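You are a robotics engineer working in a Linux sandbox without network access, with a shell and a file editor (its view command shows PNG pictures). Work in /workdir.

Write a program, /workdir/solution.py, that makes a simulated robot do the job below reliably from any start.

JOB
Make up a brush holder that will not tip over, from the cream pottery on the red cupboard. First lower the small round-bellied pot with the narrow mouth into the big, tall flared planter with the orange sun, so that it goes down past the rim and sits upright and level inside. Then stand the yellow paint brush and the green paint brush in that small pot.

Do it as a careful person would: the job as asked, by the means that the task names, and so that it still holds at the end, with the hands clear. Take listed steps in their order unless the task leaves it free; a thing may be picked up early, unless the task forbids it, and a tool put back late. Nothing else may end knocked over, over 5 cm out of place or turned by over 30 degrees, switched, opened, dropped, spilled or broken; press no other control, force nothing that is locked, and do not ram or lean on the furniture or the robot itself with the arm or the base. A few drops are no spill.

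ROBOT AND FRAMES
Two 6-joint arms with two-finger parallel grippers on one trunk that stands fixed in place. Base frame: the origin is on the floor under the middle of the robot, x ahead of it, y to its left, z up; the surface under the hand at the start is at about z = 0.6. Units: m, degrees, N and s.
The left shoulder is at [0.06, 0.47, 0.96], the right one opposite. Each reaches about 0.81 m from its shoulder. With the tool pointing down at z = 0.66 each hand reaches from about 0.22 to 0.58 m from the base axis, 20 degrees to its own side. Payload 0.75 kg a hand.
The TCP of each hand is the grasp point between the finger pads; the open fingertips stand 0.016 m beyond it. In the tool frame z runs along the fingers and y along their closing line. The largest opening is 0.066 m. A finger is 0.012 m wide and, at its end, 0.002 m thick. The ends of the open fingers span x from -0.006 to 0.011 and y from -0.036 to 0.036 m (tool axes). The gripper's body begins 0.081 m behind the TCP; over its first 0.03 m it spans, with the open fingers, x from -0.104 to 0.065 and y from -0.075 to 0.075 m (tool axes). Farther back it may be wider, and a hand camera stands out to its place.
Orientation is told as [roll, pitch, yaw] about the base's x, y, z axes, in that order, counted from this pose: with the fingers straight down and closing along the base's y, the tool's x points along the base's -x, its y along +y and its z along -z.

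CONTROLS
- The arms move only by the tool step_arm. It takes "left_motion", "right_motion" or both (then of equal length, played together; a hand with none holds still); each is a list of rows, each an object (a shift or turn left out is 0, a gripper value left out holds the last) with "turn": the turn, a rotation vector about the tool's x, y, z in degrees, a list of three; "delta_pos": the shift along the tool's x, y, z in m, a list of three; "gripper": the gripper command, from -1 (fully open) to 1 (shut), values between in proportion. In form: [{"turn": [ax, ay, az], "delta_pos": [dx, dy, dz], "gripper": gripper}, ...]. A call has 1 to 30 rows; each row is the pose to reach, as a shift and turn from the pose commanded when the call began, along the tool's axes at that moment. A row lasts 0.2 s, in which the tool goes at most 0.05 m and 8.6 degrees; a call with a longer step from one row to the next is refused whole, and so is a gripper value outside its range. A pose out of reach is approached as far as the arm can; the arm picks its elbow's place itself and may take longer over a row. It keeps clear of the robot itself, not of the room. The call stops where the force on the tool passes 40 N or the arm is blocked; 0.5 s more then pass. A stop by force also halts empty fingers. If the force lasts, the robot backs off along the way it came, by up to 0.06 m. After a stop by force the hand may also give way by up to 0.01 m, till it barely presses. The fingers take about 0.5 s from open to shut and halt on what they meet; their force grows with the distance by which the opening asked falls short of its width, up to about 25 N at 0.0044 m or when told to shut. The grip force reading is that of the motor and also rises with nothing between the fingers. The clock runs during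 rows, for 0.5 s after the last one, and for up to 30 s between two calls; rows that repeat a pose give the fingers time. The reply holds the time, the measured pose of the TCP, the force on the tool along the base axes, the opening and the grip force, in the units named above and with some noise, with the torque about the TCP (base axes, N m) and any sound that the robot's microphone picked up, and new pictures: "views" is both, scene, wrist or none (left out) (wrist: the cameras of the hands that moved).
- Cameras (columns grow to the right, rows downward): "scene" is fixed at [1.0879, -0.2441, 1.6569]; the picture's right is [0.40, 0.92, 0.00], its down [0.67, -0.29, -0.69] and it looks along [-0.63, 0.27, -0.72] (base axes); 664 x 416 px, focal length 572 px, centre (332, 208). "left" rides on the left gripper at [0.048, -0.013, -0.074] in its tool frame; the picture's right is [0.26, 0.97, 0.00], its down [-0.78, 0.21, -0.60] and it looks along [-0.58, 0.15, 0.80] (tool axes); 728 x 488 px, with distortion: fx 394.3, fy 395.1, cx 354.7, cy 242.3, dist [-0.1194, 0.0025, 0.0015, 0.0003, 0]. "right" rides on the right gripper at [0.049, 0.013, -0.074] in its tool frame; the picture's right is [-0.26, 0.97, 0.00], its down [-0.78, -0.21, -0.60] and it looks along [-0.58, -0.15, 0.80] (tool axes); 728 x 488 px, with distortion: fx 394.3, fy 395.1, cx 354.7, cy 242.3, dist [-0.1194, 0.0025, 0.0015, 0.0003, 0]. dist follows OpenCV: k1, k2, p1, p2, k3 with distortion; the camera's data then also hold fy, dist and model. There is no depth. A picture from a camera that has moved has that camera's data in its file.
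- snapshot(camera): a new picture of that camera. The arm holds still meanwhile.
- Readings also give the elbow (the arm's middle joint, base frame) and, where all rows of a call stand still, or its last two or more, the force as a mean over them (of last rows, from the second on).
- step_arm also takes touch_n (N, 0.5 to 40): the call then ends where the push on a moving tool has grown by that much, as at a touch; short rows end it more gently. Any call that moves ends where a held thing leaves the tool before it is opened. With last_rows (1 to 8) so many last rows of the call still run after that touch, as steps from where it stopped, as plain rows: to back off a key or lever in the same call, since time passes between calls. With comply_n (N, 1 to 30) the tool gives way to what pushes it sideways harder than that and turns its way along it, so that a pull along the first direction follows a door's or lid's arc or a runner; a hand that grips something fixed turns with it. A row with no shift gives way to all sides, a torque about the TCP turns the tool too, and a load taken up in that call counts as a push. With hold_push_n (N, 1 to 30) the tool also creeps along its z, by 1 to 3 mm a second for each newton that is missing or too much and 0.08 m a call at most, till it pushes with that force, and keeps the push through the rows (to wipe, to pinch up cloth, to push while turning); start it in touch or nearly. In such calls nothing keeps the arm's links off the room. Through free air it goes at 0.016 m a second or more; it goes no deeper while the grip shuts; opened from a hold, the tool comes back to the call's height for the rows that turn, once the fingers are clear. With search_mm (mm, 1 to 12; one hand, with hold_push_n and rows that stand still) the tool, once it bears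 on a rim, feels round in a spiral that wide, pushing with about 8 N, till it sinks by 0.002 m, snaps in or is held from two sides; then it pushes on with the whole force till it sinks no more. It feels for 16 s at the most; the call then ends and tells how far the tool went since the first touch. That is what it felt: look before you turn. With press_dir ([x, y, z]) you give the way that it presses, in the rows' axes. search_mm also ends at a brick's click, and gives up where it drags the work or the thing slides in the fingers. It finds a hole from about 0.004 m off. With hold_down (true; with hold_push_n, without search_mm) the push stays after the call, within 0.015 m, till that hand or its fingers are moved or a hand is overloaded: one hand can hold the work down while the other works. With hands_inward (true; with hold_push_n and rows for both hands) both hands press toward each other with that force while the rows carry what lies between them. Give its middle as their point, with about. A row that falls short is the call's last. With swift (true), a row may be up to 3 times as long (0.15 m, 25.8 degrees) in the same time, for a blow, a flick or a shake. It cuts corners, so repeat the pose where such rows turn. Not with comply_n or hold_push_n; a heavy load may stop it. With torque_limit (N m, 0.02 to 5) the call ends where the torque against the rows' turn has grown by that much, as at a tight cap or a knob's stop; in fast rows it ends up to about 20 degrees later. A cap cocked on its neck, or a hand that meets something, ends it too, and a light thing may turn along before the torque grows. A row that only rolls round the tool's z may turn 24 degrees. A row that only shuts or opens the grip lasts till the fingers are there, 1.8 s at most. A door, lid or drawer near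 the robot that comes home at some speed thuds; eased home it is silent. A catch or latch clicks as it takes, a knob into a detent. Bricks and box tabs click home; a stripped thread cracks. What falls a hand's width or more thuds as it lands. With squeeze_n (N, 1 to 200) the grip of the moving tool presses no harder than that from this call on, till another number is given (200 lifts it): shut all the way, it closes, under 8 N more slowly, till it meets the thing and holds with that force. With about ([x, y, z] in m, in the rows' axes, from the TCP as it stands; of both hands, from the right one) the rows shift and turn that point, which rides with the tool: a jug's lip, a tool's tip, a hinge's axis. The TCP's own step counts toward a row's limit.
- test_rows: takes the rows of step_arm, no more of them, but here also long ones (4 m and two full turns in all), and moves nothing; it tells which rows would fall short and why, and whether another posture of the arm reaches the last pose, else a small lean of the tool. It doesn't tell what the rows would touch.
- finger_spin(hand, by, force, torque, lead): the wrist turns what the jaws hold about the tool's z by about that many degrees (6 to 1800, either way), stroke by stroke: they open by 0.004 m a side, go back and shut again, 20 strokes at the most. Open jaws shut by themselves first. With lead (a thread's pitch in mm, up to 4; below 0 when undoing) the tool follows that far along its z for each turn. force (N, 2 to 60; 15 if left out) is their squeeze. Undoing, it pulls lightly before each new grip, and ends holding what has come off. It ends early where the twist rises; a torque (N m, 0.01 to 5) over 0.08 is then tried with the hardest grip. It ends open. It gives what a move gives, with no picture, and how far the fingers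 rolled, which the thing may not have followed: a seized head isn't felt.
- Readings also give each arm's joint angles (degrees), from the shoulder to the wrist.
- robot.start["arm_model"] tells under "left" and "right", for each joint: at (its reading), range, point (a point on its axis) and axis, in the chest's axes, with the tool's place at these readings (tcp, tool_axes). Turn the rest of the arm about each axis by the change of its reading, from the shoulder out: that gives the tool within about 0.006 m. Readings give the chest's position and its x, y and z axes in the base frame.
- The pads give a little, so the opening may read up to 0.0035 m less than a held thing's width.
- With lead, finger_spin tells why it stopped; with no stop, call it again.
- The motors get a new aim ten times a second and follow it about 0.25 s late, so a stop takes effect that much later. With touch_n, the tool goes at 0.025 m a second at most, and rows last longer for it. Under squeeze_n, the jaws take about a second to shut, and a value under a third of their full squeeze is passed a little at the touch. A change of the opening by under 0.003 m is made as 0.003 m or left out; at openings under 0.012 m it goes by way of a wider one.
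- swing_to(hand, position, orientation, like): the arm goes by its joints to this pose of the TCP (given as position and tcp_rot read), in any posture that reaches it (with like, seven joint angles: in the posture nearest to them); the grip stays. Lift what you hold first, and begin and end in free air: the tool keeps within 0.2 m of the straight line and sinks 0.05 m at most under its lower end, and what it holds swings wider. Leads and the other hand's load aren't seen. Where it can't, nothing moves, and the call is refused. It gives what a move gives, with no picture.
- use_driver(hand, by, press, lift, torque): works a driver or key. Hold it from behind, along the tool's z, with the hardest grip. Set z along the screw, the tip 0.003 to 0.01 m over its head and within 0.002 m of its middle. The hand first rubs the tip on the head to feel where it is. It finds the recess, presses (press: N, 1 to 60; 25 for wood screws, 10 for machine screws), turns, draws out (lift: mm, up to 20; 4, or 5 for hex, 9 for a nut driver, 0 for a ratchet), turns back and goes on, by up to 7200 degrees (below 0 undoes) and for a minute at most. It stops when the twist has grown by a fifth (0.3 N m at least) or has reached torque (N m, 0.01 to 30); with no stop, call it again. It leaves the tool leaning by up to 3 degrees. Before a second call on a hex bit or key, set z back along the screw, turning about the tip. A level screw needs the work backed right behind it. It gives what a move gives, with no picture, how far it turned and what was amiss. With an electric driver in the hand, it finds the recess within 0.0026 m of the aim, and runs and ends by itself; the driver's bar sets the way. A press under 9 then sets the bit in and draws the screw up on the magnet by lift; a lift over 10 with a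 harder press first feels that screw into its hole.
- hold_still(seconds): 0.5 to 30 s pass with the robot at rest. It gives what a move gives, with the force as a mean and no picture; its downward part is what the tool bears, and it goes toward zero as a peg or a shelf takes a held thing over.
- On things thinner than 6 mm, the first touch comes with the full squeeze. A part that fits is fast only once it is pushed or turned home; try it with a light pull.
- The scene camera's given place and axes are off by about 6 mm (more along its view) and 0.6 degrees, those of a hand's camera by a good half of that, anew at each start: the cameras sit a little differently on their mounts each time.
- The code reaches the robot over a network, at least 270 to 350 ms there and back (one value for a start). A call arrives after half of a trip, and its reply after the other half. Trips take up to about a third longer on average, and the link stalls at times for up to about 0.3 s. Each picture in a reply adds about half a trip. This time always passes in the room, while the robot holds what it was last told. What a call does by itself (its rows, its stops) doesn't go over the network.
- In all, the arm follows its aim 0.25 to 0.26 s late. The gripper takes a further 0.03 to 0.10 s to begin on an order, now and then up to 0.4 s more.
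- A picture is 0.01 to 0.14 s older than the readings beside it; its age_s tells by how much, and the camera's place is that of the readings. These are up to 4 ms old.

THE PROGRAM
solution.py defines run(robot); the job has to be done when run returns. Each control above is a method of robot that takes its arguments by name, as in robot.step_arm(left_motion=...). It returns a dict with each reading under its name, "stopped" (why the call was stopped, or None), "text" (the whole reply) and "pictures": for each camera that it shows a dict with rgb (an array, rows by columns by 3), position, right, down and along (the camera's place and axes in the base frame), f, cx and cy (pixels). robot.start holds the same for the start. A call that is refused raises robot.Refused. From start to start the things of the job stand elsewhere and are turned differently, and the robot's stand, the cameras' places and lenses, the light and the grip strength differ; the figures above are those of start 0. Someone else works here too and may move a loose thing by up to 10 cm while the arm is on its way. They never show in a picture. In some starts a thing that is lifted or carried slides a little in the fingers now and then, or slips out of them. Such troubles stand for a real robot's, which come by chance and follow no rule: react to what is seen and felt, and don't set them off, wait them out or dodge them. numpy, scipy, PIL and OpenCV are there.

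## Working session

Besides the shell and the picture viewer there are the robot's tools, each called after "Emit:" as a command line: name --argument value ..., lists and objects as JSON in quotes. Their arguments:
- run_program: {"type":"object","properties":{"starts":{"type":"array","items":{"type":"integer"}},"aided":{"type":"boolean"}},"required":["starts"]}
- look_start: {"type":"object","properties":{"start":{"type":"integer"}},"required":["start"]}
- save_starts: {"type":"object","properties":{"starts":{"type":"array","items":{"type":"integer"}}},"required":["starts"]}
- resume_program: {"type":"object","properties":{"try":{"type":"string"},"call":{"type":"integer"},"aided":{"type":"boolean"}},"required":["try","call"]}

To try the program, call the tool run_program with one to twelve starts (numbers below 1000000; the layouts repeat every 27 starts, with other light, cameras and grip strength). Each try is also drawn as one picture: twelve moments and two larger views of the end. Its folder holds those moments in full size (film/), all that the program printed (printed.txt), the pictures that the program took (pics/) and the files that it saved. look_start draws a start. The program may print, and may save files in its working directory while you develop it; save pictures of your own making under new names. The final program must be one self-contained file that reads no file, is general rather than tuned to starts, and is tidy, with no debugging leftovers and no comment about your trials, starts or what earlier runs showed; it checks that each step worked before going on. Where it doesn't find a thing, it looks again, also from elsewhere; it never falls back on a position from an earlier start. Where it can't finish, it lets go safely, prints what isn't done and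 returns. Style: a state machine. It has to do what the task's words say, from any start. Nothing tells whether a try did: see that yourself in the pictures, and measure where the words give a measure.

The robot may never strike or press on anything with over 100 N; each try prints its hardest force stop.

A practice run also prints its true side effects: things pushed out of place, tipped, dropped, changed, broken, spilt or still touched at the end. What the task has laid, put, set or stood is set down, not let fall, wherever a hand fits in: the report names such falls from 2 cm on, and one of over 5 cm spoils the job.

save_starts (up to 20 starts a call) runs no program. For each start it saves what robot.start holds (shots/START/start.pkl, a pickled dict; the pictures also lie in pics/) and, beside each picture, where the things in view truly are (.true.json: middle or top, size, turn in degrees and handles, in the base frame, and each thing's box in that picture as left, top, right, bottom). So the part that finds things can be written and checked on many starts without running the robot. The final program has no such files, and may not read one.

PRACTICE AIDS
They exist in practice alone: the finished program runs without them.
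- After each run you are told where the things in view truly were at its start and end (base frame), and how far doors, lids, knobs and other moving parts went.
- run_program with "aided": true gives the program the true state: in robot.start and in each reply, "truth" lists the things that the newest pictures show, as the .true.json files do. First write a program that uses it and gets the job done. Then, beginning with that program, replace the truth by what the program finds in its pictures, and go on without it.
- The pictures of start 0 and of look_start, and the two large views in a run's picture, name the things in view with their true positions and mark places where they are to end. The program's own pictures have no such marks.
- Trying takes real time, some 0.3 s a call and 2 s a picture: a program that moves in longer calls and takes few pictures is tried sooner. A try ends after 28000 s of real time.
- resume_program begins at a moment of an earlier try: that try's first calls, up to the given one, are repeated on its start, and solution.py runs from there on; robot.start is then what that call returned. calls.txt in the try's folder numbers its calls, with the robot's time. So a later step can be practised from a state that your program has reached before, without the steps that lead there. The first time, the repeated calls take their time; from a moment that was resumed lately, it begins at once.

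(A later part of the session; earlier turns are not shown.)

```bash
cd /workdir && wc -l src/*.py && cat t_p444.py
```

```text
   156 src/a_kin.py
    89 src/b_view.py
   269 src/c_things.py
   322 src/d_world.py
   370 src/e_find.py
   192 src/f_space.py
   356 src/g_plan.py
   149 src/h_arm.py
   528 src/i_job.py
   122 src/z_dev.py
  2553 total
from lib import *
w,v,_=state('044_start444',51);observe(w,v);t=w.things['green'];hand='left'
print([show(w,x) for x in w.things.values()],w.back)
sp=Space(w,hand);load=(t,w.local(t));q0=w.joints(hand);print('q0',np.degrees(q0).round(),'clear',sp.clearance(q0,.007,load),sp.clearance(q0,.007))
print('other',np.degrees(w.joints('right')).round(),w.tool('right').p)
grip=w.local(t).inv()[None];spots,costs=free_spots(w,t);c=top_costs(sp,t,spots,grip)[:,0]+costs[:,None]
print('spots',len(costs),'finite',np.isfinite(c).sum())
for i in cheapest(c.ravel(),40)[::8]:
    a,b=np.unravel_index(i,c.shape);goal=spots[a]@spun(spins(t)[0][b]);T=goal.shifted(.03*UP)@w.local(t).inv();q=inverse(hand,T)
    t0=time.time();ok=[sp.path(q0,q,.007,load) is not None for _ in range(3)]
    print((goal.p+.09*goal.axis).round(3),np.degrees(bearing(goal.axis)).round(),'c%.1f'%c[a,b],np.degrees(q).round(),'clear %.3f'%sp.clearance(q,.007,load),ok,'%.1fs'%(time.time()-t0))
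T=w.tool(hand)
print('up',[round(1e3*float(sp.clearance(inverse(hand,T.shifted(z*UP)),.007,load))) for z in np.arange(0,.25,.02)])
```

```bash
cd /workdir && cat src/i_job.py
```

```text
# ---------------------------------------------------------------- the job as a state machine

MAX_SETBACKS, MAX_PLANS = 16, 28
HELD_WIDTH = (0.001, 0.011)        # openings at which the fingers hold a wall or a handle
LEVEL = 10 * DEG                   # a pot that stands on its base is seen to lean less than this
HARD_PLAN = 8                      # a plan that costs more is a reason to make room
TASKS = {"pot": "the small pot does not sit level in the planter",
         "yellow": "the yellow brush does not stand in the pot",
         "green": "the green brush does not stand in the pot"}


class Job:
    """Each state is a method that does one step, checks it and returns the next state."""

    def __init__(self, robot):
        self.robot, self.world = robot, World()
        for hand in HANDS:
            self.world.note_reading(hand, read_arm(hand, robot.start))
        self.arms = {hand: Arm(robot, self.world, hand) for hand in HANDS}
        self.pot, self.planter = self.world.things["pot"], self.world.things["planter"]
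        self.order = [self.world.things[name] for name in TASKS]
        self.brushes = self.order[1:]
        self.eye = np.array(robot.start["pictures"]["scene"]["position"])
        self.parked, self.moving = set(), HANDS[0]
        self.looks = dict.fromkeys(HANDS, 0)                    # pictures that tied each hand to the room
        self.plans = dict.fromkeys(self.order, 0)
        self.failed = {thing: [] for thing in self.world.things.values()}
        self.misfits = {thing: [] for thing in self.order}
        self.slid = np.zeros(3)                                 # how far the planter has been slid
        self.setbacks = self.seatings = self.carries = 0
        self.plan = self.goal = self.wanted = self.last_state = None

    def run(self):
        state = self.survey
        while state:
            try:
                self.last_state, state = state, state()
            except (Setback, ArithmeticError, LookupError, ValueError) as setback:
                print("Setback:", setback)
                self.setbacks += 1
                state = self.recover if self.setbacks < MAX_SETBACKS else self.give_up

    # what is known

    def is_done(self, thing):
        if thing.inside is not goal_vessel(self.world, thing):
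            return False
        pose = self.world.where(thing)
        return thing is not self.pot or tilt(pose) < LEVEL and pose.p[2] < TOP + FLOOR + 0.006

    def to_do(self):
        """The things still to be dealt with. A pot that will not get more level is left as it is."""
        settled = self.pot.inside and (self.seatings > 2 or len(self.world.contents(self.planter)) > 1)
        left = [t for t in self.order if not self.is_done(t) and not (t is self.pot and settled)]
        if self.pot in left and self.plans[self.pot] >= MAX_PLANS:
            return []
        return [t for t in left if self.plans[t] < MAX_PLANS]

    def missing(self):
        return self.world.back is None or not all(t.known for t in (self.planter, self.pot, self.wanted))

    def held(self):
        return next((t for t in self.order if t.hand), None)

    def grips_something(self, hand):
        return HELD_WIDTH[0] < self.arms[hand].width < HELD_WIDTH[1]

    def grip_pose(self):
        thing = self.plan.thing
        return resting(thing, self.world.where(thing)) @ spun(self.plan.spin) @ self.plan.grip

    def goal_origin(self):
        """What `self.goal` is counted from: a goal in a vessel moves with the estimate of that vessel."""
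        if self.plan.relay is not None:
            return np.zeros(3)
        vessel = goal_vessel(self.world, self.plan.thing)
        if not vessel.known:
            raise Setback(f"{vessel} is no longer where it was")
        return self.world.where(vessel).p

    def goal_tool(self, share=0.0):
        """The tool pose that has the held thing at its goal, or this share of the way up from it."""
        thing, goal = self.plan.thing, self.goal.shifted(self.goal_origin())
        rise = goal_rise(self.world, thing, goal) if self.plan.relay is None else 0.03 * UP
        return goal.shifted(share * rise) @ self.world.local(thing).inv()

    # looking and going places

    def take_in(self, pictures):
        """Feeds pictures to the estimate and returns their views, that of the scene first."""
        views = [View(name, pictures[name], self.world.readings) for name in ("scene",) + HANDS if name in pictures]
        for view in views:
            observe(self.world, view)
            if view.camera != "scene" and view.matches() > 60:
                self.looks[view.camera] += 1
        return views

    def look(self, hand, scene=True):
        if self.held():
            self.world.allow_slide(self.held())
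        pictures = self.arms[hand].rest(views="both" if scene else "wrist")["pictures"]
        if self.held() and not self.grips_something(self.held().hand):
            raise Setback(f"{self.held()} is no longer in the hand")
        return self.take_in({name: p for name, p in pictures.items() if name in ("scene", hand)})

    def park(self, hand):
        if hand in self.parked:
            return
        self.moving = hand
        for q in choose_park(self.world, hand, self.eye):
            if self.arms[hand].travel(q):
                return self.parked.add(hand)
        raise Setback(f"no place to park the {hand} arm")

    def look_clear(self):
        """Takes a picture of the scene with both arms parked, and corrects what they had hidden before."""
        for hand in HANDS:
            self.park(hand)
        view = self.take_in(self.robot.snapshot(camera="scene")["pictures"])[0]
        find_back(self.world, view)
        mistaken = mistaken_vessels(self.world, view) if self.world.back else []
        for vessel in mistaken:
            self.world.forget(vessel)
        if mistaken:
            observe(self.world, view)

    def travel(self, hand, q, width=None):
        """Gets the other arm out of the way and goes to a true joint vector; tells whether there was a path."""
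        self.park(other_hand(hand))
        self.parked.discard(hand)
        self.moving, thing = hand, self.held()
        return self.arms[hand].travel(q, width, thing and (thing, self.world.local(thing)))

    def face(self, hand, targets, steep=False, avoid=()):
        """Points a hand's camera at the targets; tells whether that could be done."""
        self.park(other_hand(hand))
        q = choose_view(self.world, hand, targets, steep, avoid)
        return q is not None and self.travel(hand, q, FULL_OPEN)

    def look_round(self, centre, size):
        """Yields the views so far as the cameras look down on a place from up to three sides."""
        targets, scene, views = centre + size * heading(np.arange(4) * np.pi / 2), [], []
        first = min(HANDS, key=lambda hand: length(SHOULDER[hand] - centre) - 0.2 * (hand == self.moving))
        for hand in [first, first, other_hand(first), other_hand(first), first]:
            if len(views) < 3 and self.face(hand, targets, True, [view.fitted.p for view in views]):
                *scene, view = self.look(hand)
                views.append(view)
                yield scene + views

    def look_into(self, vessel):
        """Finds anew what is in a vessel, and looks whether a missing brush has come to rest at it."""
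        world, witnesses = self.world, {}
        brushes = [t for t in self.brushes if not t.known or t in world.contents(vessel)]
        for views in self.look_round(world.where(vessel).p + 0.12 * UP, 0.07):
            fits, count = views[-1].matched.get("pot", (0, 0))
            if self.pot.inside is vessel and fits < 0.55 * count:
                world.forget(self.pot)
                observe(world, views[-1])
            if not vessel.known:
                return
            witnesses = {t: locate_brush(world, views, t, vessel) for t in brushes if t.inside or not t.known}
            settled = vessel is not self.planter or self.is_done(self.pot)
            if len(views) > 2 and settled and all(count > 1 for count in witnesses.values()):
                break
        for brush, count in witnesses.items():
            if not count:
                world.forget(brush)

    def back_off(self, hand):
        """Leaves whatever the hand is close to, by the straight way that has most room."""
        arm, space = self.arms[hand], Space(self.world, hand)
        ways = unit([UP, UP - arm.tool.axis, -arm.tool.axis])
        q = inverse(hand, arm.tool.shifted(ways[:, None] * np.linspace(0.01, 0.06, 6)[:, None]))
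        room = np.minimum(space.clearance(np.nan_to_num(q), arm.width), 0.03).mean(1)
        room[space.slack(q)[:, -1].min(1) < -2 * DEG] = -1
        if room.max() > -1 and space.clearance(self.world.joints(hand), arm.width) < 0.04:
            arm.line(arm.tool.shifted(0.06 * ways[room.argmax()]))

    def press_down(self, hand, target):
        """Sinks onto a tool pose in which the fingertips or the load meet what is under them."""
        arm = self.arms[hand]
        arm.line(target.shifted(0.01 * UP), 0.012)
        arm.trim(target.shifted(0.01 * UP), 0.003)
        arm.line(target.shifted(-0.003 * UP), 0.006, free=False)

    # states

    def survey(self):
        self.take_in(self.robot.start["pictures"])
        for hand in HANDS:
            self.arms[hand].resync()
        self.look_clear()
        return self.decide

    def decide(self):
        if self.world.upset and self.pot.inside:
            return self.inspect
        to_do = self.to_do()
        if not to_do:
            return self.finish
        thing = self.wanted = self.pot if self.pot in to_do else min(to_do, key=lambda t: self.plans[t] // 7)
        self.plans[thing] += 1
        if self.missing():
            return self.search
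        if thing is self.pot and self.world.upset:
            return self.examine
        self.plan = choose_plan(self.world, thing, self.failed[thing], self.misfits[thing])
        seen_enough = self.looks[self.plan.hand] > 1 if self.plan else self.last_state == self.look_again
        if not seen_enough:
            return self.look_again
        if self.plan is None or self.plan.cost > HARD_PLAN:
            others = [t for t in to_do if t is not thing and t.known]
            self.plan = choose_slide(self.world, [thing] + others, self.slid) or self.plan
        if self.plan is None:
            print(f"No way is seen to get {thing} to its place")
            self.plans[thing] += 6
            return self.decide
        return self.approach

    def look_again(self):
        """Looks at the wanted thing with the hand that is to take it; with no plan, at the whole top first."""
        targets = self.world.where(self.wanted).apply(self.wanted.spheres()[0][::5])
        hand = self.plan.hand if self.plan else nearest_hands(targets.mean(0))[0]
        if self.plan is None:
            self.look_clear()
        self.looks[hand] += 1
        if self.face(hand, targets):
            self.look(hand)
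        return self.decide

    def search(self):
        """Looks for what is missing: with the arms out of the way, into the planter, then all along the top."""
        self.world.upset |= not self.pot.known
        self.look_clear()
        for hand in HANDS:
            if self.missing():
                self.look(hand, scene=False)
        stops = []
        if self.planter.known:
            stops.append(self.world.where(self.planter).apply(self.planter.rings[-1, ::8]))
        if self.world.back is not None:
            normal, offset = self.world.back
            middle = (offset - TOP_DEPTH / 2) * normal + TOP * UP
            along = np.cross(UP, normal)
            patch = middle - 0.45 * normal[1] * along + 0.06 * heading(np.arange(3) * 2 * np.pi / 3)
            stops += [patch + side * along + depth * normal for side in (0, 0.2, -0.2, 0.4, -0.4)
                      for depth in (0.09, -0.09)]
        for targets in stops:
            if not self.missing():
                return self.decide
            for hand in nearest_hands(targets.mean(0)):
                if self.face(hand, targets):
                    self.look(hand)
                    break
        for vessel in self.world.vessels():
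            if self.missing() and self.wanted in self.brushes and vessel.known and vessel.on_top:
                self.look_into(vessel)
        if self.missing():
            print(f"What is needed for {self.wanted} was not found")
            self.plans[self.wanted] += MAX_PLANS // 2
        return self.decide

    def examine(self):
        """Looks at the pot from two places above it, to tell whether it still stands upright."""
        spot, views = self.world.middle(self.pot), []
        for views in self.look_round(spot, 0.05):
            if len(views) > 2:
                break
        score, pose = find_attitude(self.world, views[1:] or self.look(self.moving), spot)
        self.world.forget(self.pot)
        if score > 0.25:
            self.world.upset = False
            self.world.put_on_top(self.pot, pose, 0.004)
            self.look(self.moving)
        return self.decide

    def approach(self):
        hand, thing = self.plan.hand, self.plan.thing
        planned, start = self.grip_pose(), self.world.where(thing).p
        if not self.travel(hand, inverse(hand, hover(thing, planned)), opening(thing)):
            self.failed[thing].append((hand, planned))
            return self.decide
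        self.world.loosen(thing, [0.002, 0.002, 0])
        view = self.look(hand)[-1]
        if thing.on_top and thing.known and self.world.evidence(view, thing)[0] < 0.1:
            self.world.forget(thing)
        if not thing.known or length(self.grip_pose().p - planned.p) > 0.015:
            return self.decide
        if not np.isfinite(Space(self.world, hand).cost(top_stages(thing, self.grip_pose()[None]), -0.002)[0]):
            return self.decide
        if thing is self.planter:
            self.plan = self.plan._replace(relay=self.plan.relay.shifted(self.world.where(thing).p - start))
        self.arms[hand].trim(hover(thing, self.grip_pose()), 0.005)
        return self.push if self.plan.push else self.grasp

    def push(self):
        """Tips the fallen pot back onto its base by the top of its rim."""
        arm, target = self.arms[self.plan.hand], self.grip_pose()
        way, upright = righting_stroke(self.world.where(self.pot))
        self.misfits[self.pot].append(self.plan)
        arm.line(target, 0.012, POT_LOOSE)
        arm.trim(target)
        self.world.upset = True
        for point in way[1:]:
            arm.line(Pose(point, target.R), 0.005, free=False)
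        self.world.put_on_top(self.pot, upright, 0.01)
        arm.line(hover(self.pot, arm.tool))
        return self.decide

    def grasp(self):
        hand, thing = self.plan.hand, self.plan.thing
        arm, target = self.arms[hand], self.grip_pose()
        self.failed[thing].append((hand, target))
        dip = lies_flat(thing) * abs(target.R[2, 1]) * (arm.width - 0.008) / 2    # the lower fingertip lands first
        if lies_flat(thing):
            target = target.shifted(0.0045 * target.R[2, 1] * target.R[:, 1] * [1, 1, 0])   # and is to touch it first
            self.press_down(hand, target.shifted(dip * UP))
        else:
            arm.line(target, 0.012)
            arm.trim(target)
        self.look(hand, scene=False)
        if not thing.known or length(self.grip_pose().p - arm.tool.p) > 0.014:
            raise Setback(f"{thing} is not between the fingers")
        if dip > 0.001:
            arm.scoop(target.shifted(-0.003 * UP))
        else:
            arm.shut()
        if not self.grips_something(hand):
            raise Setback(f"the fingers missed {thing}")
        if thing is self.planter:
            return self.slide
        miss = (arm.tool.inv() @ self.grip_pose()).p * [1, 0, 1]
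        held = (spun(self.plan.spin if is_pottery(thing) else 0) @ self.plan.grip).inv().shifted(miss)
        turn = np.array([7, 1, 4] if is_pottery(thing) else [1, 4, 1]) * DEG
        self.world.put(thing, held, [0.001] * 3, turn, hand, pivot=np.zeros(3))
        self.carries = 0
        return self.lift

    def slide(self):
        """Draws the planter along the top, with the gripped side eased up so that it trails and cannot trip."""
        arm, start = self.arms[self.plan.hand], self.world.where(self.planter).p
        tool, shift = arm.tool, (self.plan.relay.p - start) * [1, 1, 0]
        ease = 0.003 * UP if (tool.p - start) @ shift > 0 else 0
        self.slid += shift
        arm.line(tool.shifted(shift + ease), 0.004, free=False)
        arm.line(tool.shifted(shift), 0.004, free=False)
        moved = (arm.tool.p - tool.p) * [1, 1, 0]
        self.slid += moved - shift
        arm.rest(POT_OPEN, rows=2)
        self.world.put_on_top(self.planter, self.world.where(self.planter).shifted(moved), 0.004)
        for thing in self.world.contents(self.planter):
            self.world.put_inside(thing, self.world.where(thing).shifted(moved), thing.inside)
        arm.line(hover(self.planter, arm.tool))
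        self.failed[self.planter].pop()
        return self.inspect

    def lift(self):
        thing, hand = self.held(), self.held().hand
        arm, pose = self.arms[hand], self.world.where(thing)
        low, rise = min(pose.p, pose.p + thing.height * pose.axis, key=lambda end: end[2]), 0.75 * way_up(arm.tool)
        for vessel in self.world.vessels():
            if vessel.on_top and length((low - self.world.where(vessel).p)[:2]) < vessel.radius:
                rise = max(TOP + vessel.height + 0.022 - low[2], 0.01) * UP
        if self.world.beyond_lost(low) < 0.02:
            rise = (TOP + Brush.LENGTH + 0.03 - low[2]) * UP
        arm.line(arm.tool.shifted(rise), 0.012)
        if not is_pottery(thing):
            arm.firm_up()
        colour, bare, _ = self.world.evidence(self.look(hand)[-1], thing)
        if bare > 0.3 and bare > colour:
            raise Setback(f"{thing} is not seen in the hand")
        return self.carry

    def choose_goal(self):
        """Picks the end pose that suits the grip as it now is; failing that, a place on the top."""
        thing, hand = self.held(), self.held().hand
        space, grip = Space(self.world, hand), self.world.local(thing).inv()[None]

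        def best(poses, costs):
            costs = costs + 0.5 * length((inverse(hand, poses @ grip) - self.world.joints(hand)) * REACH)
            order = cheapest(np.nan_to_num(costs.ravel(), nan=np.inf, posinf=np.inf), 1)
            return poses[np.unravel_index(order[0], costs.shape)] if len(order) else None

        def best_on_top(spots, costs):
            costs = top_costs(space, thing, spots, grip)[:, 0] + costs[:, None]
            return best(spots[:, None] @ spun(spins(thing)[0]), costs)

        goal, relay = None, self.plan.relay
        if self.carries <= 3 and relay is None and goal_vessel(self.world, thing).known:
            poses, costs = goal_poses(self.world, thing)
            goal = best(poses, costs + goal_costs(space, thing, poses, grip)[0])
        elif self.carries <= 3 and relay is not None and room_on_top(self.world, thing, relay[None])[0] > 0:
            goal = best_on_top(relay[None], np.zeros(1))
        if goal is None:
            spots, costs = free_spots(self.world, thing)
            goal = best_on_top(spots, costs + 0.5 * self.world.random.random(len(costs)))
            if goal is None:
                raise Setback(f"no place is seen for {thing}")
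            if relay is None:
                self.misfits[thing].append(self.plan)
            self.plan = self.plan._replace(relay=resting(thing, goal))
        self.goal = goal.shifted(-self.goal_origin())

    def carry(self):
        thing, hand = self.held(), self.held().hand
        self.carries += 1
        if self.carries > 7:
            raise Setback(f"{thing} cannot be brought anywhere")
        self.choose_goal()
        planned = self.goal_tool(1)
        if not self.travel(hand, inverse(hand, planned)):
            return self.carry
        self.look(hand)
        above = self.goal_tool(1)
        if length(above.p - planned.p) > 0.02 or length(rotvec(above.R @ planned.R.T)) > 6 * DEG:
            return self.carry
        self.arms[hand].trim(above, 0.005)
        return self.lower

    def lower(self):
        thing, hand = self.held(), self.held().hand
        arm = self.arms[hand]
        if self.plan.relay is None:
            halfway = self.goal_tool(0.5 if is_pottery(thing) else 0.7)
            arm.line(halfway)
            arm.trim(halfway)
            self.look(hand)
        bears_on_it = is_pottery(thing) or self.plan.relay is not None
        if bears_on_it:
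            self.press_down(hand, self.goal_tool())
        else:
            arm.line(self.goal_tool(), 0.01, free=False)
        for _ in range(2):
            self.look(hand, scene=not bears_on_it)
            off = self.world.where(thing).p - self.goal.p - self.goal_origin()
            if off[2] < (0.004 if bears_on_it else 0.008) and length(off[:2]) < 0.015:
                return self.release
            if off[2] > 0.015 or length(off[:2]) >= 0.015:
                break
            arm.line(self.goal_tool().shifted(-0.004 * UP), 0.005, free=False)
        if off[2] < 0.008 and length(off[:2]) < 0.015:
            return self.release
        raise Setback(f"{thing} does not go down to its place")

    def release(self):
        thing, hand = self.held(), self.held().hand
        arm, pose = self.arms[hand], self.world.where(thing)
        if self.plan.relay is not None:
            self.world.put_on_top(thing, pose, 0.004)
            arm.rest(POT_OPEN if is_pottery(thing) else POT_LOOSE, rows=2)
            arm.line(hover(thing, arm.tool))
            self.failed[thing].pop()
            self.look(hand)
            return self.decide
        if is_pottery(thing):
            upright = Pose(pose.p * [1, 1, 0] + (TOP + FLOOR) * UP, rot(np.cross(pose.axis, UP)) @ pose.R)
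            self.world.put_inside(thing, upright, self.planter)
            self.seatings += 1
            arm.rest(POT_LOOSE, rows=2)
            arm.line(backed(arm.tool, 0.03))
            arm.line(arm.tool.shifted(0.04 * UP))
        else:
            self.world.put_inside(thing, pose, self.pot)
            arm.rest(BRUSH_OPEN, rows=2)
            arm.line(backed(arm.tool, 0.06))
        return self.inspect

    def inspect(self):
        """Checks what the planter now holds."""
        self.world.upset &= not self.pot.inside
        if self.planter.known:
            self.look_into(self.planter)
        return self.decide

    def recover(self):
        """Goes on with what is still in the hand; else lets go, backs off and looks afresh."""
        hand, thing = self.moving, self.held()
        arm = self.arms[hand]
        if thing and self.grips_something(hand) and self.carries <= 7:
            self.carries += 1
            return self.lift
        self.world.upset = True
        if thing:
            self.let_go()
        elif arm.width < POT_LOOSE:
            arm.rest(POT_LOOSE, rows=2)
        with suppress(Setback):
            self.back_off(hand)
        self.look(hand)
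        return self.decide

    def let_go(self):
        """Lowers what is held straight down until it bears on something, and opens the hand."""
        thing = self.held()
        arm = self.arms[thing.hand]
        lowest = self.world.where(thing).apply(thing.spheres()[0])[:, 2].min() - 0.01
        self.world.forget(thing)
        if self.grips_something(arm.hand):
            with suppress(Setback):
                arm.line(arm.tool.shifted((TOP - lowest) * UP), 0.008, free=False, touch_n=10)
        arm.rest(POT_OPEN, rows=2)

    def finish(self):
        self.look_clear()
        return self.decide if self.to_do() else self.report

    def give_up(self):
        with suppress(Setback, ArithmeticError, LookupError, ValueError):
            if self.held():
                self.let_go()
            self.arms[self.moving].rest(max(self.arms[self.moving].width, POT_LOOSE))
            self.back_off(self.moving)
            for hand in HANDS:
                self.park(hand)
        return self.report

    def report(self):
        undone = [TASKS[thing.name] for thing in self.order if not self.is_done(thing)]
        if undone:
            print("Not done:", "; ".join(undone))
        else:
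            print("Done: the pot sits in the planter and both brushes stand in it")


def run(robot):
    Job(robot).run()
```

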